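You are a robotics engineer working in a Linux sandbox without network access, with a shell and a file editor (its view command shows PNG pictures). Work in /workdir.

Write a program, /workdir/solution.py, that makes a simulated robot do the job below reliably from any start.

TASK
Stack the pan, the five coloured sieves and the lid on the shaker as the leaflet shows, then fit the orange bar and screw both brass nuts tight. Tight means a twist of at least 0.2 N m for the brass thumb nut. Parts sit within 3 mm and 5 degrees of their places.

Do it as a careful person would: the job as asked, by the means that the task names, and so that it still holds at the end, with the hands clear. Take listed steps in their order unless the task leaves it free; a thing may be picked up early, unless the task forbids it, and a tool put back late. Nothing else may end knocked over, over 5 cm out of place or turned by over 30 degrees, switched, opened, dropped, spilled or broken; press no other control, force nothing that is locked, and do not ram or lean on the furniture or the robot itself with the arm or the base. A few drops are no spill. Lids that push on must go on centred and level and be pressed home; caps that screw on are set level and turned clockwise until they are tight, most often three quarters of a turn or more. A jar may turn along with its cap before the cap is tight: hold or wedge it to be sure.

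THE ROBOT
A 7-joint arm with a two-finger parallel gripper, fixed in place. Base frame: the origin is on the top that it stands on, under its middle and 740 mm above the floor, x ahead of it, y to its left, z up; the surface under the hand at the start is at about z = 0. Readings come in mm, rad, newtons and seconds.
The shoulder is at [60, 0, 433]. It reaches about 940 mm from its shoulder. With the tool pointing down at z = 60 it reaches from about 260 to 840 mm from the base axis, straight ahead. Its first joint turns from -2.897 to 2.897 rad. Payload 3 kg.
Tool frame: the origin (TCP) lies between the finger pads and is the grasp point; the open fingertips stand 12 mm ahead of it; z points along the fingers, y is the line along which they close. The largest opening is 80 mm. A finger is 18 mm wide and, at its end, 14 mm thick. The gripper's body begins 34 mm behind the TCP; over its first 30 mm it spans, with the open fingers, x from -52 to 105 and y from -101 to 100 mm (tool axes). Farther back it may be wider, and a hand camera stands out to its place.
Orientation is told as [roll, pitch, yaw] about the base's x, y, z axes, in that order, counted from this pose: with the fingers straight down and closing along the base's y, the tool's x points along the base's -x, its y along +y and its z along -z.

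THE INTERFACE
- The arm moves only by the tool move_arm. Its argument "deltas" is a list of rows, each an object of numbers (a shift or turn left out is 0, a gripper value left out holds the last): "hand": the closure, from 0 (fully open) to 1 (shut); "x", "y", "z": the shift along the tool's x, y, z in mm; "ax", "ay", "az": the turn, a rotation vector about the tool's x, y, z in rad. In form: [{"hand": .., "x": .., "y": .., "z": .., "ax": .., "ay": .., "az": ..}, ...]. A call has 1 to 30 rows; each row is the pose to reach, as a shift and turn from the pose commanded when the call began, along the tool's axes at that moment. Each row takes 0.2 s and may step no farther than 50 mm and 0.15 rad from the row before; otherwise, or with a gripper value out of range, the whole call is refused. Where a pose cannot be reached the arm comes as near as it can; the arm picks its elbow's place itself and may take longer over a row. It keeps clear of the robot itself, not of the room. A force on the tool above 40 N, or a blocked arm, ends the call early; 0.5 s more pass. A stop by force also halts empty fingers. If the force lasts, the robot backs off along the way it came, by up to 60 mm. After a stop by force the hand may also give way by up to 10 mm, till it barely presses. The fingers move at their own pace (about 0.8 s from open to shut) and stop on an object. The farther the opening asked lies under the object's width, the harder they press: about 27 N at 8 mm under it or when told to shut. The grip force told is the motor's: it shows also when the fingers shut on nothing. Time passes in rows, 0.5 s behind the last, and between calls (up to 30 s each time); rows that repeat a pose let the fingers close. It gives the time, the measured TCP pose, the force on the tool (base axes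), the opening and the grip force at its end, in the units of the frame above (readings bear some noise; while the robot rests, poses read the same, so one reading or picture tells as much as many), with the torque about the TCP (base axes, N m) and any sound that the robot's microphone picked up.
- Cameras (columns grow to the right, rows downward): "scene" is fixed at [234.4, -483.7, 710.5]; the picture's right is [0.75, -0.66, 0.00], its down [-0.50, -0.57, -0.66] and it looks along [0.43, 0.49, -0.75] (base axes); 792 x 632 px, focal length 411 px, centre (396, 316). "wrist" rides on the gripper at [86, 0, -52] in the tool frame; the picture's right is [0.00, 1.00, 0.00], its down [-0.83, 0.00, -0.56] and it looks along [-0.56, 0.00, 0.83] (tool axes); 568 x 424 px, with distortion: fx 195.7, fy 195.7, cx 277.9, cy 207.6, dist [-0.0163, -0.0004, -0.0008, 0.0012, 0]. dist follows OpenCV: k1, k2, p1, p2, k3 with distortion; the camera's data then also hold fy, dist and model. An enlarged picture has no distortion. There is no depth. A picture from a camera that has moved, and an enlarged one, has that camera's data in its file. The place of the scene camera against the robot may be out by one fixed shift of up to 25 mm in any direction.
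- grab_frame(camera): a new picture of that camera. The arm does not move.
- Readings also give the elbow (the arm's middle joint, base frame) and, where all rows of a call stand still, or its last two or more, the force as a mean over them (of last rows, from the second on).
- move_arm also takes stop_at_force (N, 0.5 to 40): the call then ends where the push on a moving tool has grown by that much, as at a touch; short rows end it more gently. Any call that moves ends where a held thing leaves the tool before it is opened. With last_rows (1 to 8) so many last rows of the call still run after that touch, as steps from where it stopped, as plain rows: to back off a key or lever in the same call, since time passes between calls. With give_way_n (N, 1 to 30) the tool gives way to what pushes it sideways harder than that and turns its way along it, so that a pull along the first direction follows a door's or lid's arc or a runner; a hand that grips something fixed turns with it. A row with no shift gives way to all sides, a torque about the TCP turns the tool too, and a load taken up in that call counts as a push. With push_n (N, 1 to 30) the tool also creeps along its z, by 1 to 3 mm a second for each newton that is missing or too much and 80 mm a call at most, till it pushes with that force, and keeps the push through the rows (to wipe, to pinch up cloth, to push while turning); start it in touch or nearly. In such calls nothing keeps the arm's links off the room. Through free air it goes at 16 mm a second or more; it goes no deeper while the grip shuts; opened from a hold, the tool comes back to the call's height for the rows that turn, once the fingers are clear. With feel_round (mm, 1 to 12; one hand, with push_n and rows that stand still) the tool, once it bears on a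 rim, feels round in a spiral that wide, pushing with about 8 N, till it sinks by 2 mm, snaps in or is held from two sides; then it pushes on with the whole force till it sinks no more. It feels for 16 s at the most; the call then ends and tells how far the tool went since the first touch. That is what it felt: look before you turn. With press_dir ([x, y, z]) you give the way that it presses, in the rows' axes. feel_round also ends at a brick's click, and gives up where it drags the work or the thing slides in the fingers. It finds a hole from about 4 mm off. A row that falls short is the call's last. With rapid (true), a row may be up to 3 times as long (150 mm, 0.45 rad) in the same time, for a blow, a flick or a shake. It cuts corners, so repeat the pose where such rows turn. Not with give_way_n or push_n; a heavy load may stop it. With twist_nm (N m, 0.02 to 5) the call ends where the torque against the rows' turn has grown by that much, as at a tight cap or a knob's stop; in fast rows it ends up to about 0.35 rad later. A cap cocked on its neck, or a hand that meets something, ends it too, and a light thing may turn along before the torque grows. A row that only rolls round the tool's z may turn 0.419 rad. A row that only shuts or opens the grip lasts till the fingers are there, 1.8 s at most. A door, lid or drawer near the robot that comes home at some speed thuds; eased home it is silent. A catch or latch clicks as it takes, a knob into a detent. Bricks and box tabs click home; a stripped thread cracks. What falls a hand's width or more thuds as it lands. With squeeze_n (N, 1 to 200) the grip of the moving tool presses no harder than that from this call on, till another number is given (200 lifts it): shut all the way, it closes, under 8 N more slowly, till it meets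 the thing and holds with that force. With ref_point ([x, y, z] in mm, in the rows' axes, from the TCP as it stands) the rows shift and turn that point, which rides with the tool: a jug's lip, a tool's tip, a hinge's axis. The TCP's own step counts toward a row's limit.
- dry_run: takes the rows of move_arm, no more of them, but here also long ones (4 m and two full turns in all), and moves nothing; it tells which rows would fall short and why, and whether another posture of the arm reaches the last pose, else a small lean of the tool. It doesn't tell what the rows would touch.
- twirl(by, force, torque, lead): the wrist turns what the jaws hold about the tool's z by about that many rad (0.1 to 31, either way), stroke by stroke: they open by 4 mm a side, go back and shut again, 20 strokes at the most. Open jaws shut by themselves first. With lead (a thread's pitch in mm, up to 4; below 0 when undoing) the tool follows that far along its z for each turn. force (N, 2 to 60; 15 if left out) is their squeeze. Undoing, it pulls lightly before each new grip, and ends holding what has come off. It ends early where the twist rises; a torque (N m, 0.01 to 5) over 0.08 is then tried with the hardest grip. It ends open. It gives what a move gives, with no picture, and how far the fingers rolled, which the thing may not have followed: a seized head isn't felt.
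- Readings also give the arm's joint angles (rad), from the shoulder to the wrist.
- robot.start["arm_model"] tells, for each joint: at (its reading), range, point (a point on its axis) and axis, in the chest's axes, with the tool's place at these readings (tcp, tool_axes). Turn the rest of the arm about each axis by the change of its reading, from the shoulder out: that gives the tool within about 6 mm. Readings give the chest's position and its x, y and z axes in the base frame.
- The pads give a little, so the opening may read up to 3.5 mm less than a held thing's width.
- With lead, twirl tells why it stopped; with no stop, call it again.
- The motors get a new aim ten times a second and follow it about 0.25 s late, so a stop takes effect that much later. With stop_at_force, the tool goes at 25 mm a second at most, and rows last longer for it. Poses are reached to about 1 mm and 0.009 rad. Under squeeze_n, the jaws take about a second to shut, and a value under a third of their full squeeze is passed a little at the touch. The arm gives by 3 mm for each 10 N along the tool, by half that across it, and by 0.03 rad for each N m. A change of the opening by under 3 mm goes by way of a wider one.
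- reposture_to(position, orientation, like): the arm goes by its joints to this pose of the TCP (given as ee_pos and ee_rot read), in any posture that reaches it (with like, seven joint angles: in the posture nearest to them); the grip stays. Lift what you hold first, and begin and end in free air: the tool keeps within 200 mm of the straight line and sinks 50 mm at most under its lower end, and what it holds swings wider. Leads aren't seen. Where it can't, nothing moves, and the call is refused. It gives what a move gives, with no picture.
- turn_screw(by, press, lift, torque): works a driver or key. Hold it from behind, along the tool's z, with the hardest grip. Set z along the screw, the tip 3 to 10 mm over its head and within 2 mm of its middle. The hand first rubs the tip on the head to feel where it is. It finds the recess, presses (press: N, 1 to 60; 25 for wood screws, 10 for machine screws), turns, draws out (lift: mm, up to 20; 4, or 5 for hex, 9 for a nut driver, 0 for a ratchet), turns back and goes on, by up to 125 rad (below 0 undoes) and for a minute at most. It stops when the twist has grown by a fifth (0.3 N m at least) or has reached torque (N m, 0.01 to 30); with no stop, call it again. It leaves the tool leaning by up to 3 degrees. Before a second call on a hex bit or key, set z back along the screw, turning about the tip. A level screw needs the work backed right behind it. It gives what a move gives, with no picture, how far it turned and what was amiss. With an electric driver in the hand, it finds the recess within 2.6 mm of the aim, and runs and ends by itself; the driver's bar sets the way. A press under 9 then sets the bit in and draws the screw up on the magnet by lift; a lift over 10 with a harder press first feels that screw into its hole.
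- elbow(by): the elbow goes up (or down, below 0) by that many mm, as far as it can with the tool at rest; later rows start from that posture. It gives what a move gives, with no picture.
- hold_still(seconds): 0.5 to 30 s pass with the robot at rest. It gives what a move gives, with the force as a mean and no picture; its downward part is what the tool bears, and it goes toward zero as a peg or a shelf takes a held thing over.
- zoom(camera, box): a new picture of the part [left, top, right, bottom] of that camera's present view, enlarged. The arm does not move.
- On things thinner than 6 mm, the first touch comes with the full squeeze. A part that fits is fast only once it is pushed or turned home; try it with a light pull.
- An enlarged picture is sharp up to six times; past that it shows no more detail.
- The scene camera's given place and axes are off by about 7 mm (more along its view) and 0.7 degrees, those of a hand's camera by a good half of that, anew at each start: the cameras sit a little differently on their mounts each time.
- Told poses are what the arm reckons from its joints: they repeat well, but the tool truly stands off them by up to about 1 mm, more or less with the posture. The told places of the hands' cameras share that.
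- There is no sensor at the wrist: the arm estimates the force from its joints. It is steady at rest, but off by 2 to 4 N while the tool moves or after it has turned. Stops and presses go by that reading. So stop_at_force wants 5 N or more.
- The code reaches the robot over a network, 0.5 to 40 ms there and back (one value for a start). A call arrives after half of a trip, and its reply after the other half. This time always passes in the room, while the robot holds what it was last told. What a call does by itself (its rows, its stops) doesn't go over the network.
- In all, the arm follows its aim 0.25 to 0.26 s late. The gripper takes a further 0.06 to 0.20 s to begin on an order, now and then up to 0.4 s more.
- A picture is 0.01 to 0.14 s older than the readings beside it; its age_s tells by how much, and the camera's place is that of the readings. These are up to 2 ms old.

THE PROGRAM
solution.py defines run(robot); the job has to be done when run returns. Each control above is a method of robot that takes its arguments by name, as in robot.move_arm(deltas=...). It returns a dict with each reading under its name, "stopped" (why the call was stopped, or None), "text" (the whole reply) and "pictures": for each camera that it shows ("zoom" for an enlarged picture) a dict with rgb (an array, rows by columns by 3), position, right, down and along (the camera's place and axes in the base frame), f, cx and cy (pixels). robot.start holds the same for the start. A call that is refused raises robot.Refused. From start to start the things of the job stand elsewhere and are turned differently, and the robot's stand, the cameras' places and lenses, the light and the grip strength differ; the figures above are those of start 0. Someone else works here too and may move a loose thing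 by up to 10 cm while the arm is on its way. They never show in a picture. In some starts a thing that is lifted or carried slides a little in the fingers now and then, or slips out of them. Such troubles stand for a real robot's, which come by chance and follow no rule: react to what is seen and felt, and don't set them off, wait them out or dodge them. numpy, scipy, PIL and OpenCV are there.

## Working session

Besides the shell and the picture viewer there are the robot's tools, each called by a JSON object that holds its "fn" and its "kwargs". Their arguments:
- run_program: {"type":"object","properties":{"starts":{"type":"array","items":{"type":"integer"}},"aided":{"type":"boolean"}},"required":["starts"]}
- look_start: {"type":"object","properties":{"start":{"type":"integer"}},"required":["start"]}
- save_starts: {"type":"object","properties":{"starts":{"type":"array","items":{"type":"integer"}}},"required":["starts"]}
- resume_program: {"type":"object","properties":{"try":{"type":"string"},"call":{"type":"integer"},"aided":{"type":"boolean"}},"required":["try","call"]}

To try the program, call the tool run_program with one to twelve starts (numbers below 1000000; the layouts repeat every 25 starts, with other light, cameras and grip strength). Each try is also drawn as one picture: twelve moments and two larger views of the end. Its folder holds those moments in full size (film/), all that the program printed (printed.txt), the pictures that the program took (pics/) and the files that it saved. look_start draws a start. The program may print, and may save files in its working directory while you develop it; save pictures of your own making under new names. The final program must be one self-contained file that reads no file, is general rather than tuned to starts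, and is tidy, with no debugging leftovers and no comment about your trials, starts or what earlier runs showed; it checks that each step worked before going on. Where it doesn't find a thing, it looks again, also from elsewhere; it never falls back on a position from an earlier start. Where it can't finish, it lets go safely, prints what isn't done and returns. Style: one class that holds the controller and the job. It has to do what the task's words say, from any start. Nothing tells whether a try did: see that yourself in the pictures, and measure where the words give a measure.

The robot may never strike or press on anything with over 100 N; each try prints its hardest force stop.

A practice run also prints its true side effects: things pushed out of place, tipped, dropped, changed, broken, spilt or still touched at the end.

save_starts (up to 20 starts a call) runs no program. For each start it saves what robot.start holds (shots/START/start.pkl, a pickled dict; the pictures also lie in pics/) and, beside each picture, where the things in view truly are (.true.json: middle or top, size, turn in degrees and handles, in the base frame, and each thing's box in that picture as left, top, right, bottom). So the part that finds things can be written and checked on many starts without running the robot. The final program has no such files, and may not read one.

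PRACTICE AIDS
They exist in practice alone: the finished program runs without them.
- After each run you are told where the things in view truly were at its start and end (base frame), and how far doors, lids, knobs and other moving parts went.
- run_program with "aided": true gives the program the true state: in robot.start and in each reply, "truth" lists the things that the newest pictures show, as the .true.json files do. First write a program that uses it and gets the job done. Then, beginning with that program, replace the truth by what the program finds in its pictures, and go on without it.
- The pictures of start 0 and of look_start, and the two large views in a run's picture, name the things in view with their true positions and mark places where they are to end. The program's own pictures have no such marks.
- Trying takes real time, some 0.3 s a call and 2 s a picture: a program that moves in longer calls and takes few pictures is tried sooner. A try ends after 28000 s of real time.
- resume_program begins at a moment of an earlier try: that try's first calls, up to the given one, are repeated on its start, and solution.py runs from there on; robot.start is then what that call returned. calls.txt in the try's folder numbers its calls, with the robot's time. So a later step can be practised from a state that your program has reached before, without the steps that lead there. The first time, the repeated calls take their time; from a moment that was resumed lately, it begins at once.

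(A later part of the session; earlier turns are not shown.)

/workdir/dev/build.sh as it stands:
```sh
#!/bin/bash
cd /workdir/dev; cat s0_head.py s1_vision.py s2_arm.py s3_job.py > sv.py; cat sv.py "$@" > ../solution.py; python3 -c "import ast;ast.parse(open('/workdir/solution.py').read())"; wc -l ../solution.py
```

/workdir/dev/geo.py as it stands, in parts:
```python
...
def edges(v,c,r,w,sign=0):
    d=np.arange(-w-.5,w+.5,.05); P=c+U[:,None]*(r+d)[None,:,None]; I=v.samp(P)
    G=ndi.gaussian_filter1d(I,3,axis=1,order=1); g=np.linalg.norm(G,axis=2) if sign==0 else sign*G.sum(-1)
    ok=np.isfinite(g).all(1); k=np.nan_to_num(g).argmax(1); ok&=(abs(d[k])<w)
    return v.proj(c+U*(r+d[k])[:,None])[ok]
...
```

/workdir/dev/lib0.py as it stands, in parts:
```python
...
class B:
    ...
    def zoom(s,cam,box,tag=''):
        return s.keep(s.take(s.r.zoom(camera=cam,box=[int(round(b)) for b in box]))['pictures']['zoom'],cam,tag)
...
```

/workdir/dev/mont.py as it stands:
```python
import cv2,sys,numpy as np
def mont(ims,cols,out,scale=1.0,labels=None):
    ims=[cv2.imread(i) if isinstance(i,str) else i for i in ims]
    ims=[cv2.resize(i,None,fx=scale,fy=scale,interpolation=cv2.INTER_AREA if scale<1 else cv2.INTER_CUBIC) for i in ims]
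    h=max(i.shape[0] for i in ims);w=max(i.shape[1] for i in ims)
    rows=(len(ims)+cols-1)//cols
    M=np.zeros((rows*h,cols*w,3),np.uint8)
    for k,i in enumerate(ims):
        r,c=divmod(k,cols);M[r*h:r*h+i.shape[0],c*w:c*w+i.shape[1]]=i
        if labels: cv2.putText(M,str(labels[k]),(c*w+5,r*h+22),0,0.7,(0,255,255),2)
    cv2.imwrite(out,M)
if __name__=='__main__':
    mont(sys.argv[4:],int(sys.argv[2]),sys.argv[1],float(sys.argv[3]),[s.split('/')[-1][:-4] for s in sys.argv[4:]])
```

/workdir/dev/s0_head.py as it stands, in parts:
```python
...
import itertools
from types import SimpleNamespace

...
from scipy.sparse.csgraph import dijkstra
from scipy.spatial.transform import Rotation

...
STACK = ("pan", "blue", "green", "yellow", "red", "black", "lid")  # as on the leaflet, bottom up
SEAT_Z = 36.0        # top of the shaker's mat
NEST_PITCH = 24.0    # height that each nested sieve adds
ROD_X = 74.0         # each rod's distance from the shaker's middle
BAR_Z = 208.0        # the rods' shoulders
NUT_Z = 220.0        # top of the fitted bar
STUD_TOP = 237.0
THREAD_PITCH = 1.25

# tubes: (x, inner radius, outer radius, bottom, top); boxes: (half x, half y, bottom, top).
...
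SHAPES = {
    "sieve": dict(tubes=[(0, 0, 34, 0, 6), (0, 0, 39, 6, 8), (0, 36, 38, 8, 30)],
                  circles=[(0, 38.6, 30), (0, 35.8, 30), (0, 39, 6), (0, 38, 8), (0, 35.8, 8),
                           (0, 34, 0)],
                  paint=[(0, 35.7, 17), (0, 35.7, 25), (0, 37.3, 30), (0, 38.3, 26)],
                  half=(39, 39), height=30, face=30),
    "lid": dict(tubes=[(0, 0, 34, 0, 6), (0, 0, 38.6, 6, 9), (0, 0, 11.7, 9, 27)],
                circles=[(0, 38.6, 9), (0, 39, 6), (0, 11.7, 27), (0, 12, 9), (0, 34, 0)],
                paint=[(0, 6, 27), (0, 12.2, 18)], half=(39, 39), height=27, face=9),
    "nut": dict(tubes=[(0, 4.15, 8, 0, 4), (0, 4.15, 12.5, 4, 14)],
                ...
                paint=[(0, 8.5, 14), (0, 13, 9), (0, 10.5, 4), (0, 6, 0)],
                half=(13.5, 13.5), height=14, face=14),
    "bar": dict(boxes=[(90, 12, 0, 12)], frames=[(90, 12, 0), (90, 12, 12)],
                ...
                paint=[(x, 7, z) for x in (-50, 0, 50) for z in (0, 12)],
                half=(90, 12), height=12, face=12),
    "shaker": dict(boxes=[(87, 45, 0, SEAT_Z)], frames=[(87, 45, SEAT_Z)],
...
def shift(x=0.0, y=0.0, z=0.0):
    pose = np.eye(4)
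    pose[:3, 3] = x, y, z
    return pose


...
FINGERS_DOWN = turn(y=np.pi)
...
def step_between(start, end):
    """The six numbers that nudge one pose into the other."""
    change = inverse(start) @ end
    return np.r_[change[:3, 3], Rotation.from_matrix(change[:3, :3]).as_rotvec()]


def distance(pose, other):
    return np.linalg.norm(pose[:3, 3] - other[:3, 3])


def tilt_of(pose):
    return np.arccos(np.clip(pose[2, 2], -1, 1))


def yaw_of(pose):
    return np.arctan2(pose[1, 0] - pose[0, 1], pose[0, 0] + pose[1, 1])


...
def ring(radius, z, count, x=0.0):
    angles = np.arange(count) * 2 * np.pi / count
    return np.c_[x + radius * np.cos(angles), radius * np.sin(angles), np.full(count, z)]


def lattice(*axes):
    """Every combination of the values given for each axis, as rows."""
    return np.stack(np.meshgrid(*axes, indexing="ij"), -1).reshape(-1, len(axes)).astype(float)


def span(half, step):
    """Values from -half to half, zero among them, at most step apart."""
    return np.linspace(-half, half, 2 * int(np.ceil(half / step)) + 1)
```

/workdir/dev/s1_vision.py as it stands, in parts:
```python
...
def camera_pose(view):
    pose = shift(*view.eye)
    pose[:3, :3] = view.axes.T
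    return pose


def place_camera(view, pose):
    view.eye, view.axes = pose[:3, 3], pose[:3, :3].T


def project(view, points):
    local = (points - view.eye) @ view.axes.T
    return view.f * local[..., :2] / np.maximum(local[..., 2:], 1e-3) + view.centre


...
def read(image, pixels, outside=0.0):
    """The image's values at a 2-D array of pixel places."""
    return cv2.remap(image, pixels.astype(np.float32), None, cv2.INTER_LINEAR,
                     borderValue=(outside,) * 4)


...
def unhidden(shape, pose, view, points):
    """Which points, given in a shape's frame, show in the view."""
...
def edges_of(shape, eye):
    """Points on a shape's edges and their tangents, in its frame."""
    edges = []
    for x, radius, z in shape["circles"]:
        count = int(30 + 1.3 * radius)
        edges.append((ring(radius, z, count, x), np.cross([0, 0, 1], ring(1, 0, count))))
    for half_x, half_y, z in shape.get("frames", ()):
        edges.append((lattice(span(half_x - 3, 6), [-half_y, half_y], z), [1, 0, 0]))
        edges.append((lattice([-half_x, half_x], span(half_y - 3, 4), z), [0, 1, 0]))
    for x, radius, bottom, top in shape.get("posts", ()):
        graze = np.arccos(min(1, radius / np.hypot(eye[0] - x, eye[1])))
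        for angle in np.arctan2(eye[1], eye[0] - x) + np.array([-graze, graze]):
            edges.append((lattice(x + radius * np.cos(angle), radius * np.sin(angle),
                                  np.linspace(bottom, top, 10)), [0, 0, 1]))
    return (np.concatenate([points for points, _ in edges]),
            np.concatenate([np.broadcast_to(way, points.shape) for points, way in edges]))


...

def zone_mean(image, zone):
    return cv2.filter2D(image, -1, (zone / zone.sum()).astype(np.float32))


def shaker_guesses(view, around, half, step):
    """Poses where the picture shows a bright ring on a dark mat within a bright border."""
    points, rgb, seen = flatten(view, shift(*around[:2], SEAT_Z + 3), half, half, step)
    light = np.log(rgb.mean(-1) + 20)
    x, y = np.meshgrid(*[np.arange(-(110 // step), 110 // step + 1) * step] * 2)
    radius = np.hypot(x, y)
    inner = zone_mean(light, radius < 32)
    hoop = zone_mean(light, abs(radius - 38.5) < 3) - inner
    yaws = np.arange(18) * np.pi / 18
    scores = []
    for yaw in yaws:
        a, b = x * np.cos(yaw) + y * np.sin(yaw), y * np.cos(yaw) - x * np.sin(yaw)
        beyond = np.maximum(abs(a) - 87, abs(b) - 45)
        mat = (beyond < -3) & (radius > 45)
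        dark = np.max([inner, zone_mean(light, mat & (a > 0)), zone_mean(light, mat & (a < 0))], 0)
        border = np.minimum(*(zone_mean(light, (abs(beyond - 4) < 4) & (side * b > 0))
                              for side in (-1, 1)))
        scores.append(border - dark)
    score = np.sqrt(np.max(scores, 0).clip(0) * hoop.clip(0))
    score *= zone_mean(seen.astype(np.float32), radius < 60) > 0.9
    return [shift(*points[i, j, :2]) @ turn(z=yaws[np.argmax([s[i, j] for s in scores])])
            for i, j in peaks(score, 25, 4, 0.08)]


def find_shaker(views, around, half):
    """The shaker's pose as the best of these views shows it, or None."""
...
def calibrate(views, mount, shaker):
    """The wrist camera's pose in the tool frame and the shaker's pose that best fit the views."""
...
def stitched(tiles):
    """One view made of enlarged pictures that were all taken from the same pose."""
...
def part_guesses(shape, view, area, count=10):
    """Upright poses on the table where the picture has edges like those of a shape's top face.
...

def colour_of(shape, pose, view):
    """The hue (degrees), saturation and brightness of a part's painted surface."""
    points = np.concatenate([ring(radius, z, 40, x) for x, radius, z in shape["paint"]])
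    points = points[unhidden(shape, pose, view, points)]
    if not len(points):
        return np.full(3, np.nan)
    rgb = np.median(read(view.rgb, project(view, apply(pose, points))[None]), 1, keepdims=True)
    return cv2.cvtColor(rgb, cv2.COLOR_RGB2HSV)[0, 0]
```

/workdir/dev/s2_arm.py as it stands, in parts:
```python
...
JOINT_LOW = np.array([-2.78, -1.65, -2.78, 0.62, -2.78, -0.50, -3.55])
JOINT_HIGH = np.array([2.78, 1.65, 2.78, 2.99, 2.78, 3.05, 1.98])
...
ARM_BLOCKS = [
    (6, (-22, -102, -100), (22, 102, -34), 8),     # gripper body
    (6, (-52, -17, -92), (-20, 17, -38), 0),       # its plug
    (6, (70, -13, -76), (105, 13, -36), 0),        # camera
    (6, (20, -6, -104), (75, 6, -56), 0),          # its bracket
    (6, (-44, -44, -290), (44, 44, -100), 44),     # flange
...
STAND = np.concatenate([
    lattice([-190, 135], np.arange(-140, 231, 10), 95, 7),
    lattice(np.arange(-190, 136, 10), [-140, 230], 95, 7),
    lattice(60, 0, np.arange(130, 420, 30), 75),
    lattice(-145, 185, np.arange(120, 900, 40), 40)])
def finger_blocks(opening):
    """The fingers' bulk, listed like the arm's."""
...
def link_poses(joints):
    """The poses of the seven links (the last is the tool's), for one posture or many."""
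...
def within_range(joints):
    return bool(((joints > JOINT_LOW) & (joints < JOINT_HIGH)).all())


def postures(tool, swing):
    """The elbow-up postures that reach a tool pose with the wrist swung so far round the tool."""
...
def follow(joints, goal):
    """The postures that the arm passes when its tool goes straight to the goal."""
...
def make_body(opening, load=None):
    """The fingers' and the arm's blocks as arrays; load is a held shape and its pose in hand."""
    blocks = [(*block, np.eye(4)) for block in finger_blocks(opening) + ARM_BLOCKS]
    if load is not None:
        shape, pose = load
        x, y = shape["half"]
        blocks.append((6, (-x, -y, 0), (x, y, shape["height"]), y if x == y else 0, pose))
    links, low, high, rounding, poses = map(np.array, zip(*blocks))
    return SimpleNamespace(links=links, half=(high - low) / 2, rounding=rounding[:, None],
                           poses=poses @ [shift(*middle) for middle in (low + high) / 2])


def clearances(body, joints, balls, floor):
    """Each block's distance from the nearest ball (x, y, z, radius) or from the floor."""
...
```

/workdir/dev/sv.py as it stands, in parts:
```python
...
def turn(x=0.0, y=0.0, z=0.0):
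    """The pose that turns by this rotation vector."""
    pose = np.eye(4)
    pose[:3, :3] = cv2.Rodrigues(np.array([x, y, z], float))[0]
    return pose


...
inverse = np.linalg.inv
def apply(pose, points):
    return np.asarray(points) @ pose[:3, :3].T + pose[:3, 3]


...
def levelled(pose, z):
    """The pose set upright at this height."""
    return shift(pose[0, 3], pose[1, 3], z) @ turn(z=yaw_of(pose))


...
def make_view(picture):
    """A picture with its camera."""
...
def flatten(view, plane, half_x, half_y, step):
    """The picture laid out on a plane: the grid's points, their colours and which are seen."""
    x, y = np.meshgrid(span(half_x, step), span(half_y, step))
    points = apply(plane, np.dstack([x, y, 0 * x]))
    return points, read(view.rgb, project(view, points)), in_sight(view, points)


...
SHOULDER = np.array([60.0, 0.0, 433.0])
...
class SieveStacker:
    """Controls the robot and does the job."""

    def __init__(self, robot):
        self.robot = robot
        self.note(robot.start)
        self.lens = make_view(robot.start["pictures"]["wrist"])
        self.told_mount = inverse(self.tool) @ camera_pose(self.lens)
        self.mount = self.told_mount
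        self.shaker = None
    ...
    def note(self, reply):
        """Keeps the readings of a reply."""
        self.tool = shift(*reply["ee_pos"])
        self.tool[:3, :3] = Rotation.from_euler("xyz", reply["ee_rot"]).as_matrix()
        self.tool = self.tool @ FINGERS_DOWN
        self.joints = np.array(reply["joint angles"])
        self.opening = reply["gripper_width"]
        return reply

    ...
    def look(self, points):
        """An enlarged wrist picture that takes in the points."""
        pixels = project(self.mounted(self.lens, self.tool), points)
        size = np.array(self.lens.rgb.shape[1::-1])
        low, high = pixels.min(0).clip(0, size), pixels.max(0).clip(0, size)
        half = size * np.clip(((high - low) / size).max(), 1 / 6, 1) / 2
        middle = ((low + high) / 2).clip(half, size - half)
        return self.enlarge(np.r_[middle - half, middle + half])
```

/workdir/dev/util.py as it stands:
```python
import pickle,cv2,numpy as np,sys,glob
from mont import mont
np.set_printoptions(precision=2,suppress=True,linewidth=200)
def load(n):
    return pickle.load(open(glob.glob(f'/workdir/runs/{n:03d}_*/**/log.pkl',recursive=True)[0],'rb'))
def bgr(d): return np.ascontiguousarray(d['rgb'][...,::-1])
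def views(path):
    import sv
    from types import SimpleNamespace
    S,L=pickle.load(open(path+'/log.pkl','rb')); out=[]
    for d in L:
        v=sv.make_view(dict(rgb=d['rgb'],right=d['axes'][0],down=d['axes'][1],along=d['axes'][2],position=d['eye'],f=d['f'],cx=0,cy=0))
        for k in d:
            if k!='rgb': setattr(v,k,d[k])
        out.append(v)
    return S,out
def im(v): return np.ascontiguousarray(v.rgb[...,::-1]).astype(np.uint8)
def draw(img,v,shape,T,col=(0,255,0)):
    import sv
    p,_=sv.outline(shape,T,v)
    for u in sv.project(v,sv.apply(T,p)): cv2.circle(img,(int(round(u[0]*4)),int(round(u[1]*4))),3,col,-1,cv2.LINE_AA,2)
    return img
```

```bash
cd /workdir/dev; cat > t8.py <<'E'
from sv import *
from util import *
lay=pickle.load(open('lay.pkl','rb')); ims=[]
def bare(view,S):
    grid,rgb,seen=flatten(view,S,520,380,4)
    l=np.log(cv2.GaussianBlur(rgb,(0,0),.7)+10); c=l[...,:2]-l[...,1:]
    near=seen&(np.linalg.norm(grid-S[:3,3],axis=-1)<280); ref=np.median(c[near],0)
    rel=(c[...,0]+1j*c[...,1])/complex(*ref)
    m=(abs(np.angle(rel))<.3)&(abs(rel)>.45)&(abs(rel)<1.7)&(l.mean(-1)>np.median(l[near])-.75)
    m=cv2.morphologyEx(m.astype(np.uint8),cv2.MORPH_CLOSE,np.ones((3,3)))
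    return rgb,m,seen
for i in range(0,24):
    st=pickle.load(open(f'../shots/{i}/start.pkl','rb')); S=levelled(lay[i%25][0],0)
    if apply(inverse(S),SHOULDER)[1]>0: S=S@turn(z=np.pi)
    rgb,m,seen=bare(make_view(st['pictures']['wrist']),S); o=rgb[...,::-1].astype(np.uint8).copy()
    e=cv2.morphologyEx(m,cv2.MORPH_GRADIENT,np.ones((2,2)))>0; o[e]=(255,0,255); o[~seen]=0; ims.append(o[::-1])
mont(ims,6,'a.png',1.05,list(range(40)))
E
python3 t8.py
```

```text
(no output)
```

View /workdir/dev/a.png

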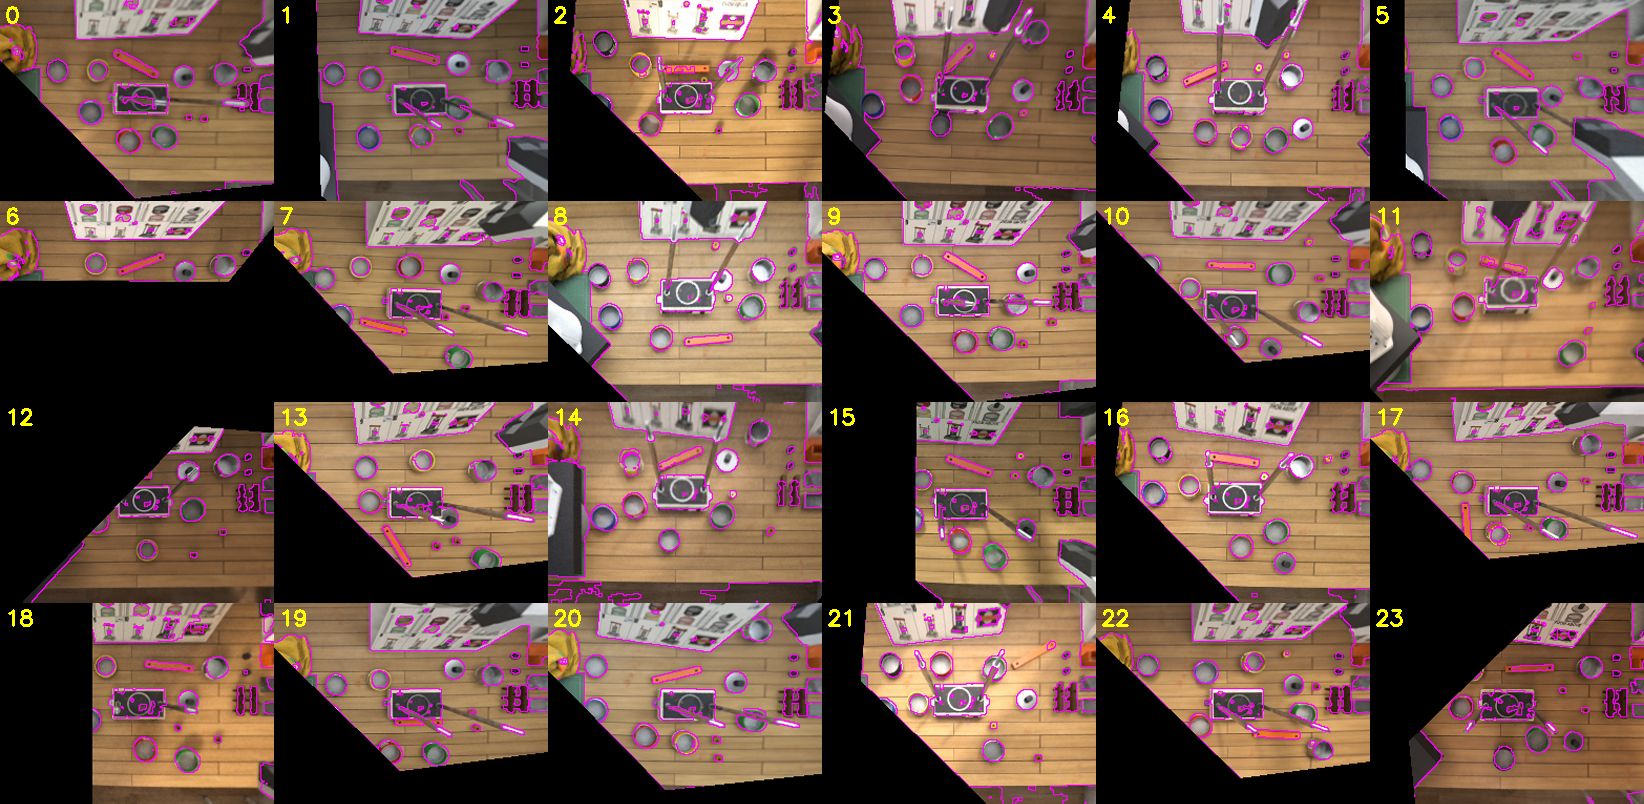

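```bash
cd /workdir/dev; python3 - <<'E'
s=open('s1_vision.py').read()
s=s.replace('''        count = int(30 + 1.3 * radius)
        edges.append((ring(radius, z, count, x), np.cross([0, 0, 1], ring(1, 0, count))))''','''        edges.append((ring(radius, z, 60, x), np.cross([0, 0, 1], ring(1, 0, 60))))''')
s=s[:s.index('def colour_of')]
s+='''def colour_at(shape, pose, view, rings):
    """The hue (degrees), saturation and brightness along rings (x, radius, z) of a part."""
    points = np.concatenate([ring(radius, z, 40, x) for x, radius, z in rings])
    points = points[unhidden(shape, pose, view, points)]
    if not len(points):
        return np.full(3, np.nan)
    rgb = np.median(read(view.rgb, project(view, apply(pose, points))[None]), 1, keepdims=True)
    return cv2.cvtColor(rgb, cv2.COLOR_RGB2HSV)[0, 0]


def name_of(form, pose, view):
    """Which of the kit's parts a thing of this form is, going by its colour; None if none."""
    shape = SHAPES[form]
    hue, saturation, brightness = colour_at(shape, pose, view, shape["paint"])
    for name, (middle, spread, least) in HUES.items():
        if (form_of(name) == form and saturation > least
                and abs((hue - middle + 180) % 360 - 180) < spread):
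            return name
    if form == "sieve" and saturation < 0.45:
        floor = colour_at(shape, pose, view, [(0, radius, 8.5) for radius in (8, 16, 24)])[2]
        return "black" if brightness < 0.72 * floor else "pan"
    return "lid" if form == "lid" and saturation < 0.45 else None


def find_parts(view, area, forms):
    """The kit's parts that stand upright on the bench within an area."""
    found = []
    for form in forms:
        shape = SHAPES[form]
        for guess in part_guesses(shape, view, area):
            pose, quality = locate(shape, view, guess, leeway(shape, 4, 1.5, 0.01))
            name = name_of(form, pose, view)
            if quality > LEAST_QUALITY and name:
                found.append((quality, make_part(name, levelled(pose, 0))))
    parts = []
    for _, part in sorted(found, key=lambda entry: -entry[0]):
        if all(distance(part.pose, other.pose) > 22 for other in parts):
            parts.append(part)
    return parts


def bench_map(view, area):
    """A grid on the bench, which of its points are seen bare and which are seen covered."""
    grid, rgb, seen = flatten(view, *area, MAP_STEP)
    light = np.log(cv2.GaussianBlur(rgb, (0, 0), 0.7) + 10)
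    chroma = light[..., :2] - light[..., 1:]
    near = seen & (np.linalg.norm(grid - area[0][:3, 3], axis=-1) < 280)
    likeness = (chroma @ [1, 1j]) / complex(*np.median(chroma[near], 0))
    bare = ((abs(np.angle(likeness)) < 0.3) & (abs(likeness) > 0.45) & (abs(likeness) < 1.7)
            & (light.mean(-1) > np.median(light[near]) - 0.75))
    bare = cv2.morphologyEx(bare.astype(np.uint8), cv2.MORPH_CLOSE, np.ones((3, 3))) > 0
    return grid, seen & bare, seen & ~bare


def leaflet_balls(grid, bare, covered, grid_yaw):
    """The leaning leaflet as balls, found by its long straight foot; none if it isn't seen."""
    half = LEAFLET_WIDTH / 2
    best, foot = 0.55, None
    for yaw in np.r_[span(0.3, 0.03), np.pi + span(0.3, 0.03)]:
        a, b = turned_grid(half + 60, MAP_STEP, yaw)
        behind = abs(b - 15) < 15
        score = (zone_mean(covered, behind & (abs(a) < half))
                 * zone_mean(bare, (abs(b + 10) < 10) & (abs(a) < half))
                 * (2 + zone_mean(bare, behind & (abs(abs(a) - half - 25) < 20))) / 3)
        if score.max() > best:
            best = score.max()
            foot = shift(*grid.reshape(-1, 3)[score.argmax()]) @ turn(z=grid_yaw + yaw)
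    if foot is None:
        return np.zeros((0, 4))
    sheet = lattice(span(half, 21), 0, np.linspace(0, LEAFLET_HEIGHT, 14))
    return balls_at(apply(foot @ turn(x=-LEAFLET_LEAN), sheet), 6)


def clutter_balls(grid, covered, eye, known):
    """Low heaps of balls where the bench is covered by something other than the known balls."""
    depth = cv2.distanceTransform(covered.astype(np.uint8), cv2.DIST_L2, 3)[::3, ::3] * MAP_STEP
    fringe = (depth > 0) & (depth < 50)
    points = grid[::3, ::3][fringe]
    points[:, 2] = np.minimum(10 + 1.5 * depth[fringe], 55)
    stretch = eye[2] / (eye[2] - known[:, 2])
    shadows = eye[:2] + (known[:, :2] - eye[:2]) * stretch[:, None]
    return balls_at(points[(cdist(points[:, :2], shadows) > 20 + known[:, 3] * stretch).all(1)], 5)


'''
s=s.replace('''def zone_mean(image, zone):
    return cv2.filter2D(image, -1,''','''def turned_grid(half, step, yaw):
    """The coordinates of a square grid's points along axes that are turned by yaw."""
    x, y = np.meshgrid(*[np.arange(-(half // step), half // step + 1) * step] * 2)
    return x * np.cos(yaw) + y * np.sin(yaw), y * np.cos(yaw) - x * np.sin(yaw)


def zone_mean(image, zone):
    return cv2.filter2D(image.astype(np.float32), -1,''')
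s=s.replace('''    x, y = np.meshgrid(*[np.arange(-(110 // step), 110 // step + 1) * step] * 2)
    radius = np.hypot(x, y)
''','''    radius = np.hypot(*turned_grid(110, step, 0))
''').replace("        a, b = x * np.cos(yaw) + y * np.sin(yaw), y * np.cos(yaw) - x * np.sin(yaw)\n","        a, b = turned_grid(110, step, yaw)\n").replace("seen.astype(np.float32), radius","seen, radius")
open('s1_vision.py','w').write(s)

s=open('s0_head.py').read()
s=s.replace('from scipy.spatial.transform','from scipy.spatial.distance import cdist\nfrom scipy.spatial.transform')
s=s.replace('''THREAD_PITCH = 1.25
''','''THREAD_START = 227.5  # a nut slips down the stud this far before its thread takes
THREAD_PITCH = 1.25
NUT_TORQUE = 0.35    # N m
LEAFLET_WIDTH, LEAFLET_HEIGHT, LEAFLET_LEAN = 420.0, 297.0, 0.47
LEAST_QUALITY = 0.55  # share of a shape's outline that must lie on edges for it to count as seen
MAP_STEP = 4

# The coloured parts' hue and its spread (degrees), and their least saturation.
HUES = {"blue": (222, 30, 0.33), "green": (128, 45, 0.22), "yellow": (47, 22, 0.45),
        "red": (0, 22, 0.28), "bar": (16, 14, 0.35), "nut": (46, 16, 0.4)}
''')
s+='''def balls_at(points, radius):
    return np.c_[points, np.full(len(points), radius)]


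# --------------------------------------------------------------------------------------- parts


def form_of(name):
    return name if name in SHAPES else "sieve"


def make_part(name, pose):
    return SimpleNamespace(name=name, shape=SHAPES[form_of(name)], pose=pose)


def is_round(shape):
    return "frames" not in shape


def same_looks(shape):
    """The turns about its z after which a shape looks as before."""
    count = 24 if is_round(shape) else 2
    return [turn(z=2 * np.pi * i / count) for i in range(count)]


def leeway(shape, sideways, upward, tilt):
    """How far each of the six numbers of a shape's pose may be off."""
    yaw = 1e-3 if is_round(shape) else sideways / 70
    return np.array([sideways, sideways, upward, tilt, tilt, yaw])


def bulk(part):
    """A part's upper faces as balls (x, y, z, radius)."""
    shape = part.shape
    points = [lattice(span(x - 2, 12), span(y - 2, 25), top - 2)
              for x, y, _, top in shape.get("boxes", ())]
    points += [ring(outer - 2, top - 2, int(8 + outer / 2.5), x)
               for x, _, outer, _, top in shape.get("tubes", ())[-2:]]
    points.append(ring(shape["half"][1] / 2, 2, 6))
    return balls_at(apply(part.pose, np.concatenate(points)), 2.5)


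def shaker_bulk(pose):
    """The shaker's base with its controls and feet, its rods and its studs, as balls."""
    balls = np.concatenate([
        lattice(span(86, 12), span(47, 16), SEAT_Z - 8, 8),
        lattice(span(80, 10), [-55, 55], 15, 7), lattice([-100, 100], span(10, 10), 2, 7),
        lattice([-ROD_X, ROD_X], 0, np.arange(BAR_Z - 4, SEAT_Z, -6), 7.5),
        lattice([-ROD_X, ROD_X], 0, np.arange(STUD_TOP - 3, BAR_Z, -5), 4.5)])
    return np.c_[apply(pose, balls[:, :3]), balls[:, 3]]


'''
s=s.replace("height=30, face=30","height=30, face=30,\n                  grips=[(0, 37, 15), (0, -37, 15)], width=3, gape=22, overlap=6")
s=s.replace("height=27, face=9","height=27, face=9,\n                grips=[(0, 0, 12)], width=23.5, gape=40, overlap=6")
s=s.replace("height=14, face=14","height=14, face=14,\n                grips=[(0, 0, 2.5)], width=25.5, gape=37, overlap=STUD_TOP - THREAD_START")
s=s.replace("height=12, face=12","height=12, face=12,\n                grips=[(x, 0, 2.5) for x in (0, -30, 30, -58, 58, -80, 80)], width=24, gape=35,\n                overlap=STUD_TOP - BAR_Z")
open('s0_head.py','w').write(s)
E
cat > s3_job.py <<'E'
# ------------------------------------------------------------------------------------- the job

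Setback = RuntimeError  # a step didn't work out and may be tried again
ATTEMPTS = 8
HOVER = 50.0            # how far above a part the hand stops to look at it
SWINGS = (0, 0.15, -0.15, 0.3, -0.3, 0.5, -0.5, 0.75, -0.75)
LEANS = (0, 0.15, -0.15, 0.3, -0.3, 0.45, -0.45, 0.6, -0.6, 0.8)
# Tool places (x, y, z, yaw) in the shaker's frame from which the wrist camera overlooks the bench.
LOOKOUTS = [(0, -100, 420, 1.57), (60, 0, 330, 3.14), (0, 60, 400, -1.9), (0, 0, 330, 0.3)]


class SieveStacker:
    """Controls the robot and does the job."""

    def __init__(self, robot):
        self.robot = robot
        self.held = None       # the part in the hand; its pose is in the tool frame
        self.loose = []        # the parts known to lie about
        self.fitted = []       # the parts that sit in their places
        self.shaker = None
        self.fixtures = STAND  # balls that the arm must keep clear of
        self.leaflet = self.clutter = np.zeros((0, 4))
        self.note(robot.start)
        self.lens = make_view(robot.start["pictures"]["wrist"])
        self.mount = self.told_mount = inverse(self.tool) @ camera_pose(self.lens)

    # --- moving

    def note(self, reply, may_stop=False):
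        """Keeps a reply's readings and tells whether the call was stopped."""
        self.tool = shift(*reply["ee_pos"])
        self.tool[:3, :3] = Rotation.from_euler("xyz", reply["ee_rot"]).as_matrix()
        self.tool = self.tool @ FINGERS_DOWN
        self.joints = np.array(reply["joint angles"])
        self.opening = reply["gripper_width"]
        stopped = reply["stopped"]
        if self.held and (self.opening < 0.5 or "left the tool" in (stopped or "")):
            name, self.held = self.held.name, None
            raise Setback(f"the {name} slipped out of the fingers")
        if stopped and not may_stop:
            raise Setback(stopped)
        return bool(stopped)

    def move(self, goal, pace=25.0, **guard):
        """Takes the tool straight to the goal, pace mm a row; tells whether the guard ended it."""
        step = step_between(self.tool, goal)
        count = min(30, int(max(np.linalg.norm(step[:3]) / pace,
                                np.linalg.norm(step[3:]) * 200 / pace)) + 1)
        rows = [dict(zip(("x", "y", "z", "ax", "ay", "az"), (step * i / count).tolist()))
                for i in range(1, count + 1)]
        stopped = self.note(self.robot.move_arm(deltas=rows, **guard), may_stop=bool(guard))
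        if not stopped and distance(self.tool, goal) > 6:
            raise Setback("the arm fell short of its goal")
        return stopped

    def align(self, goal):
        """Moves to the goal and corrects what is left of the way."""
        for _ in range(4):
            self.move(goal)
            if np.abs(step_between(self.tool, goal) / ([0.3] * 3 + [0.005] * 3)).max() < 1:
                break

    def set_fingers(self, opening):
        rows = [{"hand": 1 - opening / 80}] * 3
        self.note(self.robot.move_arm(deltas=rows, squeeze_n=200))

    def travel(self, goal):
        """Takes the arm through free air to a posture."""
        for joints in self.route(goal):
            tool = link_poses(joints)[6]
            angles = Rotation.from_matrix((tool @ FINGERS_DOWN)[:3, :3]).as_euler("xyz")
            self.note(self.robot.reposture_to(
                position=tool[:3, 3].tolist(), orientation=angles.tolist(), like=joints.tolist()))

    # --- planning

    def obstacles(self, apart_from=None):
        return np.concatenate([self.fixtures, self.leaflet] + [
            bulk(part) for part in self.loose + self.fitted if part is not apart_from])

    def plan(self, ways, opening, apart_from=None):
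        """The best of some ways, with the posture in which to begin it; None if none is clear.

        A way is a cost and the tool poses that lead in straight lines up to the work.
        """
        body, balls = make_body(opening), self.obstacles(apart_from)
        is_finger = np.arange(len(body.links)) < 4
        floor, comfort = np.where(is_finger, -20, 0), np.where(is_finger, 10, 20)

        def crowding(path):
            gaps = np.min([clearances(body, joints, balls, floor) for joints in path], 0)
            if gaps.min() < 2 or not within_range(np.array(path)):
                return np.inf
            near = cdist(self.clutter[:, :3], link_poses(path[0])[6:, :3, 3])[:, 0] < 140
            if near.any():
                gaps = np.minimum(gaps, clearances(body, path[0], self.clutter[near], floor))
            return ((comfort - gaps).clip(0) ** 2 / comfort).sum()

        best = SimpleNamespace(cost=np.inf)
        trials = [(cost + 10 * abs(swing), poses, swing) for cost, poses in ways for swing in SWINGS]
        for least, poses, swing in sorted(trials, key=lambda trial: trial[0]):
            if least > best.cost - 1:
                break
            for joints in postures(poses[-1], swing):
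                slack = np.minimum(joints - JOINT_LOW, JOINT_HIGH - joints)
                cost = least + abs(joints - self.joints).sum() / 2 + 20 * (0.2 - slack).clip(0).sum()
                if cost + crowding([joints]) >= best.cost:
                    continue
                path = [joints]
                for pose in poses[-2::-1]:
                    path += follow(path[-1], pose)
                cost += crowding(path) + 2 * abs(np.diff(path, axis=0)).sum()
                if cost < best.cost and distance(link_poses(path[-1])[6], poses[0]) < 1:
                    best = SimpleNamespace(cost=cost, poses=poses, joints=path[-1])
        return best if best.cost < np.inf else None

    def waypoints(self, goal):
        """Postures through which the arm might go from where it is to the goal."""
        points = []
        for end, height in itertools.product((self.joints, goal), (130, 220, 320)):
            tool = link_poses(end)[6]
            if tool[2, 3] < height:
                points.append(follow(end, shift(z=height - tool[2, 3]) @ tool)[-1])
        if self.shaker is not None:
            for place in lattice(span(250, 125), [-240, -130, 0, 130], [110, 200, 320]):
                for joints in postures(self.shaker @ shift(*place) @ turn(z=2) @ FINGERS_DOWN, 0):
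                    points += [np.r_[joints[:6], end[6]] for end in (self.joints, goal)]
        return [joints for joints in points if within_range(joints)]

    def leg_costs(self, nodes):
        """The cost of each leg between postures; a load is best carried low and over bare bench."""
        shares = np.linspace(0, 1, 7)[:, None, None, None]
        tools = link_poses(nodes[:, None] * (1 - shares) + nodes * shares)[6]
        places = tools[..., :3, 3]
        bow = np.linalg.norm(places - places[0] * (1 - shares) - places[-1] * shares, axis=-1)
        sag = np.minimum(places[0, ..., 2], places[-1, ..., 2]) - places[..., 2]
        risk = np.ones(bow.shape)
        if self.held:
            places = (tools @ self.held.pose[:, 3])[..., :3]
            x, y, z = np.moveaxis(apply(inverse(self.shaker), places), -1, 0)
            risk += z / 150 + 6 * ((abs(x) < 150) & (abs(y) < 110))
            for part in self.loose:
                risk += np.linalg.norm(places[..., :2] - part.pose[:2, 3], axis=-1) < 70
        lengths = np.linalg.norm(np.diff(places, axis=0), axis=-1)
        costs = (lengths * (risk[1:] + risk[:-1]) / 2).sum(0) + 40 * cdist(nodes, nodes) + 150
        return np.where((bow.max(0) < 150) & (sag.max(0) < 35), costs, np.inf)

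    def route(self, goal):
        """The postures by which the arm gets to the goal without touching anything."""
        body, balls = make_body(self.opening, self.held), self.obstacles()
        levers = np.array([700, 700, 400, 500, 250, 250, 110])

        def gaps(joints):
            return clearances(body, joints, balls, SHAPES["sieve"]["height"])

        needed = np.minimum(np.minimum(gaps(self.joints), gaps(goal)) - 2, 14)

        def is_clear(*ends):
            count = int(np.linalg.norm((ends[-1] - ends[0]) * levers) / 14) + 1
            return all((gaps(joints) >= needed).all()
                       for joints in np.linspace(ends[0], ends[-1], count))

        nodes = np.array([self.joints, goal] + list(filter(is_clear, self.waypoints(goal))))
        costs = self.leg_costs(nodes)
        while True:
            totals, onward = dijkstra(costs, indices=1, return_predecessors=True)
            if np.isinf(totals[0]):
                raise Setback("there is no clear way for the arm")
            stops = [0]
            while stops[-1] != 1:
                stops.append(onward[stops[-1]])
            blocked = next((leg for leg in zip(stops, stops[1:])
                            if not is_clear(*nodes[list(leg)])), None)
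            if blocked is None:
                return nodes[stops[1:]]
            costs[blocked] = costs[blocked[::-1]] = np.inf

    def plan_delivery(self, shape, in_hand, seat):
        """How to bring a part in from the side, over its seat and down on it."""
        ways = []
        for spin, side in itertools.product(same_looks(shape), (-1, 1)):
            work = seat @ spin @ inverse(in_hand)
            above = shift(z=max(30, shape["overlap"] + 18)) @ work
            gate = shift(*self.shaker[:3, 1] * side * 125) @ above
            behind = max(0, apply(inverse(self.shaker), gate[:3, 3])[1] + 125)
            ways.append((behind / 50, [gate, above, work]))
        return self.plan(ways, shape["gape"])

    def plan_grasp(self, part, seat):
        """How to take hold of a part, if possible in a way that lets it go straight to its seat."""
        ways = []
        for x, y, tips in part.shape["grips"]:
            delivery = self.plan_delivery(
                part.shape, inverse(shift(x, y, tips + 12) @ FINGERS_DOWN), seat)
            onward = abs(x) / 3 + (min(delivery.cost, 40) if delivery else 40)
            for spin, lean in itertools.product(same_looks(part.shape), LEANS):
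                height = tips + 12 * np.cos(lean) + 9 * abs(np.sin(lean))
                work = part.pose @ spin @ shift(x, y, height) @ FINGERS_DOWN @ turn(y=lean)
                ways.append((onward + 60 * abs(lean), [shift(z=HOVER) @ work, work]))
        return self.plan(ways, part.shape["gape"], part)

    def free_spots(self, shape):
        """Places on the bare bench, with their costs, where a part is easy to get at."""
        spots = apply(self.shaker, lattice(span(260, 20), span(260, 20), 0))
        things = np.concatenate([self.obstacles(), self.clutter])
        room = cdist(spots[:, :2], things[:, :2]).min(1) - shape["half"][0]
        reach = np.linalg.norm(spots[:, :2] - SHOULDER[:2], axis=1)
        costs = (abs(reach - 520) / 30 + (70 - room).clip(0) / 4
                 + np.linalg.norm(spots - self.tool[:3, 3], axis=1) / 100)
        return [(costs[i], shift(*spots[i])) for i in np.argsort(costs) if room[i] > 15][:40:5]

    # --- looking

    def mounted(self, view, tool):
        view.tool = tool
        place_camera(view, tool @ self.mount)
        return view

    def enlarge(self, box):
        reply = self.robot.zoom(camera="wrist", box=[int(edge) for edge in box])
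        view = make_view(reply["pictures"]["zoom"])
        tool = camera_pose(view) @ inverse(self.told_mount)
        tool[:3, 3] = self.tool[:3, 3]
        view.hand = [(np.array(low) - 1.0, np.array(high) + 1.0)
                     for _, low, high, _ in finger_blocks(self.opening) + ARM_BLOCKS[:1]]
        return self.mounted(view, tool)

    def look(self, points):
        """An enlarged wrist picture that takes in the points."""
        pixels = project(self.mounted(self.lens, self.tool), points)
        size = np.array(self.lens.rgb.shape[1::-1])
        low, high = pixels.min(0).clip(0, size), pixels.max(0).clip(0, size)
        half = size * np.clip(((high - low) / size).max(), 1 / 6, 1) / 2
        middle = ((low + high) / 2).clip(half, size - half)
        return self.enlarge(np.r_[middle - half, middle + half])

    def panorama(self):
        """A sharp picture of all that the wrist camera sees ahead of the fingers."""
        return stitched([self.enlarge([left, top, left + 190, top + 142])
                         for top in (0, 126) for left in (189, 11, 367)])

    def measure(self, name, expected, sideways, upward, tilt):
        """A part's pose, if a new picture shows it within this leeway of the expected one."""
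        shape = SHAPES[form_of(name)]
        x, y = np.add(shape["half"], sideways)
        view = self.look(apply(expected, lattice([-x, x], [-y, y], [0, shape["height"]])))
        pose, quality = locate(shape, view, expected, leeway(shape, sideways, upward, tilt))
        return pose if quality > LEAST_QUALITY else None

    def measure_held(self):
        """Sees how the held part sits in the fingers."""
        for sideways, tilt in ((5, 0.08), (12, 0.3), (18, 0.7)):
            pose = self.measure(self.held.name, self.tool @ self.held.pose, sideways, sideways, tilt)
            if pose is not None:
                self.held.pose = inverse(self.tool) @ pose
                return pose
            self.note(self.robot.hold_still(seconds=0.5))
        raise Setback(f"the {self.held.name} can't be made out in the fingers")

    def visit_lookouts(self):
        """Takes the hand from lookout to lookout, pausing at each."""
        for x, y, z, yaw in LOOKOUTS:
            ways = [(20 * abs(extra), [self.shaker @ shift(x, y, z) @ turn(z=yaw + extra)
                                       @ FINGERS_DOWN]) for extra in span(0.9, 0.15)]
            way = self.plan(ways, self.opening)
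            if way:
                self.travel(way.joints)
                yield

    def seek_shaker(self):
        """Finds the shaker roughly, turning the arm to look round if need be."""
        scene = make_view(self.robot.grab_frame(camera="scene")["pictures"]["scene"])
        first = self.joints.copy()
        for swivel in (0, 0.7, -0.7, 1.4, -1.4):
            if swivel and within_range(first + np.eye(7)[0] * swivel):
                self.travel(first + np.eye(7)[0] * swivel)
            whole = self.enlarge([0, 0, *self.lens.rgb.shape[1::-1]])
            pose = find_shaker([whole, scene], np.zeros(3), 900)
            if pose is not None:
                return pose
        raise Setback("the shaker is nowhere to be seen")

    def set_shaker(self, pose):
        """Takes a pose for the shaker's, turned so that the robot stands on its -y side."""
        self.shaker = levelled(pose, 0) @ turn(z=np.pi * (apply(inverse(pose), SHOULDER)[1] > 0))
        self.fixtures = np.concatenate([STAND, shaker_bulk(self.shaker)])

    def take_bearings(self):
        """Measures where the shaker stands and how the wrist camera sits on the hand."""
        self.set_shaker(self.seek_shaker())
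        extent = np.r_[lattice([-110, 110], [-70, 70], SEAT_Z), lattice([-95, 95], [-20, 20], 240)]
        views = []
        for _ in self.visit_lookouts():
            views.append(self.look(apply(self.shaker, extent)))
            closer = find_shaker(views[-1:], self.shaker[:3, 3], 180)
            if closer is not None:
                self.set_shaker(closer)
        result = calibrate(views, self.told_mount, self.shaker)
        if result is None:
            raise Setback("the shaker can't be made out well enough")
        self.mount = result[0]
        self.set_shaker(result[1])

    def survey(self, wanted):
        """Looks over the bench, from one lookout after another, until these parts are found."""
        area, found = (self.shaker, 520, 380), []
        for index, _ in enumerate(self.visit_lookouts()):
            view = self.panorama()
            for part in find_parts(view, area, ("sieve", "lid", "bar", "nut")):
                x, y, _ = abs(apply(inverse(self.shaker), part.pose[:3, 3]))
                if (x > 100 or y > 60) and all(distance(part.pose, other.pose) > 22
                                               for other in found):
                    found.append(part)
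            self.loose = found
            grid, bare, covered = bench_map(view, area)
            if not len(self.leaflet):
                self.leaflet = leaflet_balls(grid, bare, covered, yaw_of(self.shaker))
            if index == 0:
                known = [shaker_bulk(self.shaker)] + [bulk(part) for part in found + self.fitted]
                self.clutter = clutter_balls(grid, covered, view.eye, np.concatenate(known))
            if not Counter(wanted) - Counter(part.name for part in found):
                return

    # --- the steps of the job

    def seats(self):
        """The parts in the order of their fitting, each with its place."""
        places = [(name, 0, SEAT_Z + NEST_PITCH * level) for level, name in enumerate(STACK)]
        places += [("bar", 0, BAR_Z), ("nut", -ROD_X, THREAD_START), ("nut", ROD_X, THREAD_START)]
        return [make_part(name, self.shaker @ shift(x, 0, z)) for name, x, z in places]

    def find(self, name):
        if all(part.name != name for part in self.loose):
            self.survey([part.name for part in self.seats()[len(self.fitted):]])
        for part in self.loose:
            if part.name == name:
                return part
        raise Setback(f"the {name} is nowhere to be seen")

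    def pick_up(self, target):
        part = self.find(target.name)
        way = self.plan_grasp(part, target.pose)
        if way is None:
            raise Setback(f"the hand can't get at the {part.name}")
        self.set_fingers(part.shape["gape"])
        self.travel(way.joints)
        pose = self.measure(part.name, part.pose, 6, 1.5, 0.01)
        if pose is None:
            raise Setback(f"the {part.name} is no longer where it was seen")
        pose = levelled(pose, 0)
        work = pose @ inverse(part.pose) @ way.poses[-1]
        if self.move(shift(z=6) @ work, stop_at_force=8) or self.move(work, stop_at_force=8):
            raise Setback(f"the hand met something on its way to the {part.name}")
        self.set_fingers(0)
        if not max(0.5, part.shape["width"] - 4) < self.opening < part.shape["width"] + 4:
            raise Setback(f"the fingers didn't close on the {part.name}")
        self.loose = [other for other in self.loose if other is not part]
        self.held = make_part(part.name, inverse(self.tool) @ pose)
        self.move(shift(z=HOVER) @ self.tool)
        self.measure_held()

    def release(self):
        part, self.held = self.held, None
        self.set_fingers(part.shape["gape"])
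        return make_part(part.name, self.tool @ part.pose)

    def set_down(self):
        """Puts the held part on a free spot of the bench."""
        shape, ways = self.held.shape, []
        for (cost, spot), yaw in itertools.product(self.free_spots(shape), span(3, 0.5)):
            work = spot @ turn(z=yaw) @ inverse(self.held.pose)
            ways.append((cost, [shift(z=HOVER) @ work, work]))
        way = self.plan(ways, shape["gape"])
        if way is None:
            raise Setback(f"there is no room to put the {self.held.name} down")
        spot = way.poses[-1] @ self.held.pose
        self.travel(way.joints)
        self.measure_held()
        self.move(shift(z=8) @ spot @ inverse(self.held.pose), stop_at_force=8)
        self.move(spot @ inverse(self.held.pose), pace=1.5, stop_at_force=7)
        self.loose.append(make_part(self.release().name, spot))
        self.move(shift(z=HOVER) @ self.tool)

    def lower_onto(self, seat):
        """Lowers the held part on its seat; tells whether it got there."""
        clear = shift(z=self.held.shape["overlap"] + 4) @ seat
        for _ in range(4):
            pose = self.measure_held()
            if distance(pose, clear) < 0.5 and tilt_of(pose) < 0.02:
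                break
            self.align(clear @ inverse(self.held.pose))
        self.move(shift(z=-0.3) @ seat @ inverse(self.held.pose), pace=1.5, stop_at_force=9)
        pose = self.measure_held()
        return distance(pose, seat) < 2.5 and tilt_of(pose) < 0.06

    def fit(self, target):
        """Fetches a part and puts it in its place."""
        if not self.held:
            self.pick_up(target)
        way = self.plan_delivery(target.shape, self.held.pose, target.pose)
        if way is None:
            self.set_down()
            return
        gate, above, work = way.poses
        seat = work @ self.held.pose
        self.travel(way.joints)
        self.measure_held()
        self.move(above)
        if not self.lower_onto(seat):
            raise Setback(f"the {target.name} didn't go down into its place")
        self.release()
        self.move(shift(z=30) @ self.tool)
        pose = self.measure(target.name, seat, 5, 5, 0.08)
        if pose is None or distance(pose, seat) > 2.5 or tilt_of(pose) > 0.06:
            raise Setback(f"the {target.name} doesn't sit in its place")
        self.fitted.append(target)
        if target.name in STACK:
            self.move(gate)

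    def tighten(self, nut):
        """Runs a nut down its stud until it resists the twist."""
        grip = shift(z=nut.shape["grips"][0][2] + 12) @ FINGERS_DOWN
        ways = []
        for spin in same_looks(nut.shape):
            work = nut.pose @ spin @ grip
            rolls = [abs(joints[6] + 0.8) for joints in postures(work, 0)]
            ways.append((5 * min(rolls, default=3), [shift(z=30) @ work, work]))
        way = self.plan(ways, nut.shape["gape"], nut)
        self.travel(way.joints)
        self.align(way.poses[0])
        self.move(way.poses[-1], stop_at_force=8)
        for _ in range(4):
            reply = self.robot.twirl(by=31, force=15, torque=NUT_TORQUE, lead=THREAD_PITCH)
            self.note(reply, may_stop=True)
            if "rose" in reply["text"]:
                break
        self.set_fingers(0)
        resisted = self.move(self.tool @ turn(z=0.6), pace=8, twist_nm=NUT_TORQUE)
        self.set_fingers(nut.shape["gape"])
        self.move(shift(z=35) @ self.tool)
        pose = self.measure("nut", levelled(nut.pose, NUT_Z), 1, 9, 0.01)
        if not resisted or pose is None or pose[2, 3] > NUT_Z + 1.5:
            raise Setback("the nut isn't tight yet")
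        nut.pose = levelled(nut.pose, NUT_Z)

    def back_off(self):
        """Gets the hand out of whatever it was doing."""
        if not self.held:
            self.set_fingers(min(80, self.opening + 12))
            self.loose = []
        self.move(shift(z=40) @ self.tool)

    def work(self):
        self.take_bearings()
        for target in self.seats():
            for _ in range(ATTEMPTS):
                try:
                    if all(part is not target for part in self.fitted):
                        self.fit(target)
                    if any(part is target for part in self.fitted):
                        if target.name == "nut":
                            self.tighten(target)
                        break
                except (Setback, self.robot.Refused) as trouble:
                    print(trouble)
                    self.back_off()
            else:
                print("not done:", target.name)
                return
        self.move(shift(z=80) @ self.tool)
        print("done")


def run(robot):
    SieveStacker(robot).work()
E
python3 - <<'E'
s=open('/workdir/dev/s2_arm.py').read()
s=s.replace("load is a held shape and its pose in hand","load is the part in the hand").replace('''        shape, pose = load
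        x, y = shape["half"]
        blocks.append((6, (-x, -y, 0), (x, y, shape["height"]), y if x == y else 0, pose))''','''        (x, y), height = load.shape["half"], load.shape["height"]
        blocks.append((6, (-x, -y, 0), (x, y, height), y * is_round(load.shape), load.pose))''')
open('/workdir/dev/s2_arm.py','w').write(s)
s=open('/workdir/dev/s0_head.py').read().replace('from types','from collections import Counter\nfrom types'); open('/workdir/dev/s0_head.py','w').write(s)
E
cat > d2.py <<'E'


import pickle, time, traceback, builtins, sys
np.set_printoptions(precision=2,suppress=True,linewidth=200)
OUT=open('out.txt','w'); LOG=[]; ME=[]
def say(*a): builtins.print(f"{ME[0].t if ME else 0:6.1f}",*a,file=OUT,flush=True)
def print(*a): say('PRINT',*a)
def rel(T):
    s=ME[0]; L=inverse(s.shaker)@T if s.shaker is not None else T
    return f"({L[0,3]:.1f},{L[1,3]:.1f},{L[2,3]:.1f}|z {L[0,2]:.3f},{L[1,2]:.3f},{L[2,2]:.1f}|x {np.degrees(np.arctan2(L[1,0],L[0,0])):.0f})"
_locate=locate; LAST=[None]
def locate(shape,view,expected,freedom):
    r=_locate(shape,view,expected,freedom); LAST[0]=r; return r
class Dev(SieveStacker):
    t=0
    def note(self,reply,*a,**k):
        self.t=reply['time_s']; self.reply=reply
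        try: return super().note(reply,*a,**k)
        finally:
            tx=reply['text']
            if reply['stopped'] or any(w in tx for w in('reach','leant','thud','crack','rolled')): say('  NOTE',sys._getframe(1).f_code.co_name,rel(self.tool) if ME else '',reply['force'],self.opening,'|'.join(l for l in tx.split('\n') if l.split(':')[0] not in reply or l.startswith(('stopped','sound')))[:260])
    def enlarge(self,box):
        v=super().enlarge(box); d={k:x for k,x in vars(v).items() if k not in('slopes','rgb')}
        f=sys._getframe(1); names=[]
        while f: names.append(f.f_code.co_name); f=f.f_back
        d.update(rgb=v.rgb.astype(np.uint8),tag=[n for n in names if n in vars(SieveStacker) and n not in('look','measure','work','fit')],mount=self.mount,opening=self.opening,t=self.t); LOG.append(d); return v
    def measure(self,name,expected,*a,**k):
        r=super().measure(name,expected,*a,**k); p,q=LAST[0]; LOG[-1].update(name=name,expected=expected,pose=p,quality=q,args=a)
        say('  meas',len(LOG)-1,'/'.join(LOG[-1]['tag'][:3]),name,f"q{q:.2f}",rel(p),'d',step_between(expected,p)[:3].round(1)); return r
    def plan(self,ways,*a,**k):
        t=time.time(); r=super().plan(ways,*a,**k); who=sys._getframe(1).f_code.co_name
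        if who!='visit_lookouts' and sys._getframe(2).f_code.co_name!='plan_grasp' or r is None: say(' plan',who,f"{time.time()-t:.1f}s",r and (f"{r.cost:.1f}",rel(r.poses[0]),rel(r.poses[-1]),str(r.joints)))
        return r
    def route(self,goal):
        t=time.time(); r=super().route(goal)
        if len(r)>1 or time.time()-t>2: say('  route',f"{time.time()-t:.1f}s",*[rel(link_poses(q)[6]) for q in r[:-1]])
        return r
    def travel(self,goal):
        super().travel(goal); e=np.linalg.norm(link_poses(goal)[:,:3,3]-link_poses(self.joints)[:,:3,3],axis=1)
        if e.max()>8: say('  posture off',e.round(0),self.joints-goal)
    def survey(self,*a):
        t=time.time(); super().survey(*a); say(' survey',f"{time.time()-t:.1f}s",*[p.name+rel(p.pose).split('|')[0]+(f" tilt {tilt_of(p.pose):.2f}" if tilt_of(p.pose)>.02 else '')+')' for p in self.loose],'leaflet',apply(inverse(self.shaker),self.leaflet[:,:3].mean(0)).round() if len(self.leaflet) else None,'clutter',len(self.clutter))
    def fit(self,target):
        say('FIT',target.name); return super().fit(target)
def run(robot):
    s=Dev(robot); ME.append(s); t=time.time()
    try: s.work()
    except Exception: say('CRASH',traceback.format_exc())
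    say('END real',round(time.time()-t),'shaker',s.shaker[:2,3],np.degrees(yaw_of(s.shaker)).round(1))
    pickle.dump((s.shaker,LOG),open('log.pkl','wb'))
    pickle.dump({k:v for k,v in vars(s).items() if k not in('robot','lens','reply')},open('state.pkl','wb'))
E
./build.sh d2.py
```

```text
1261 ../solution.py
```

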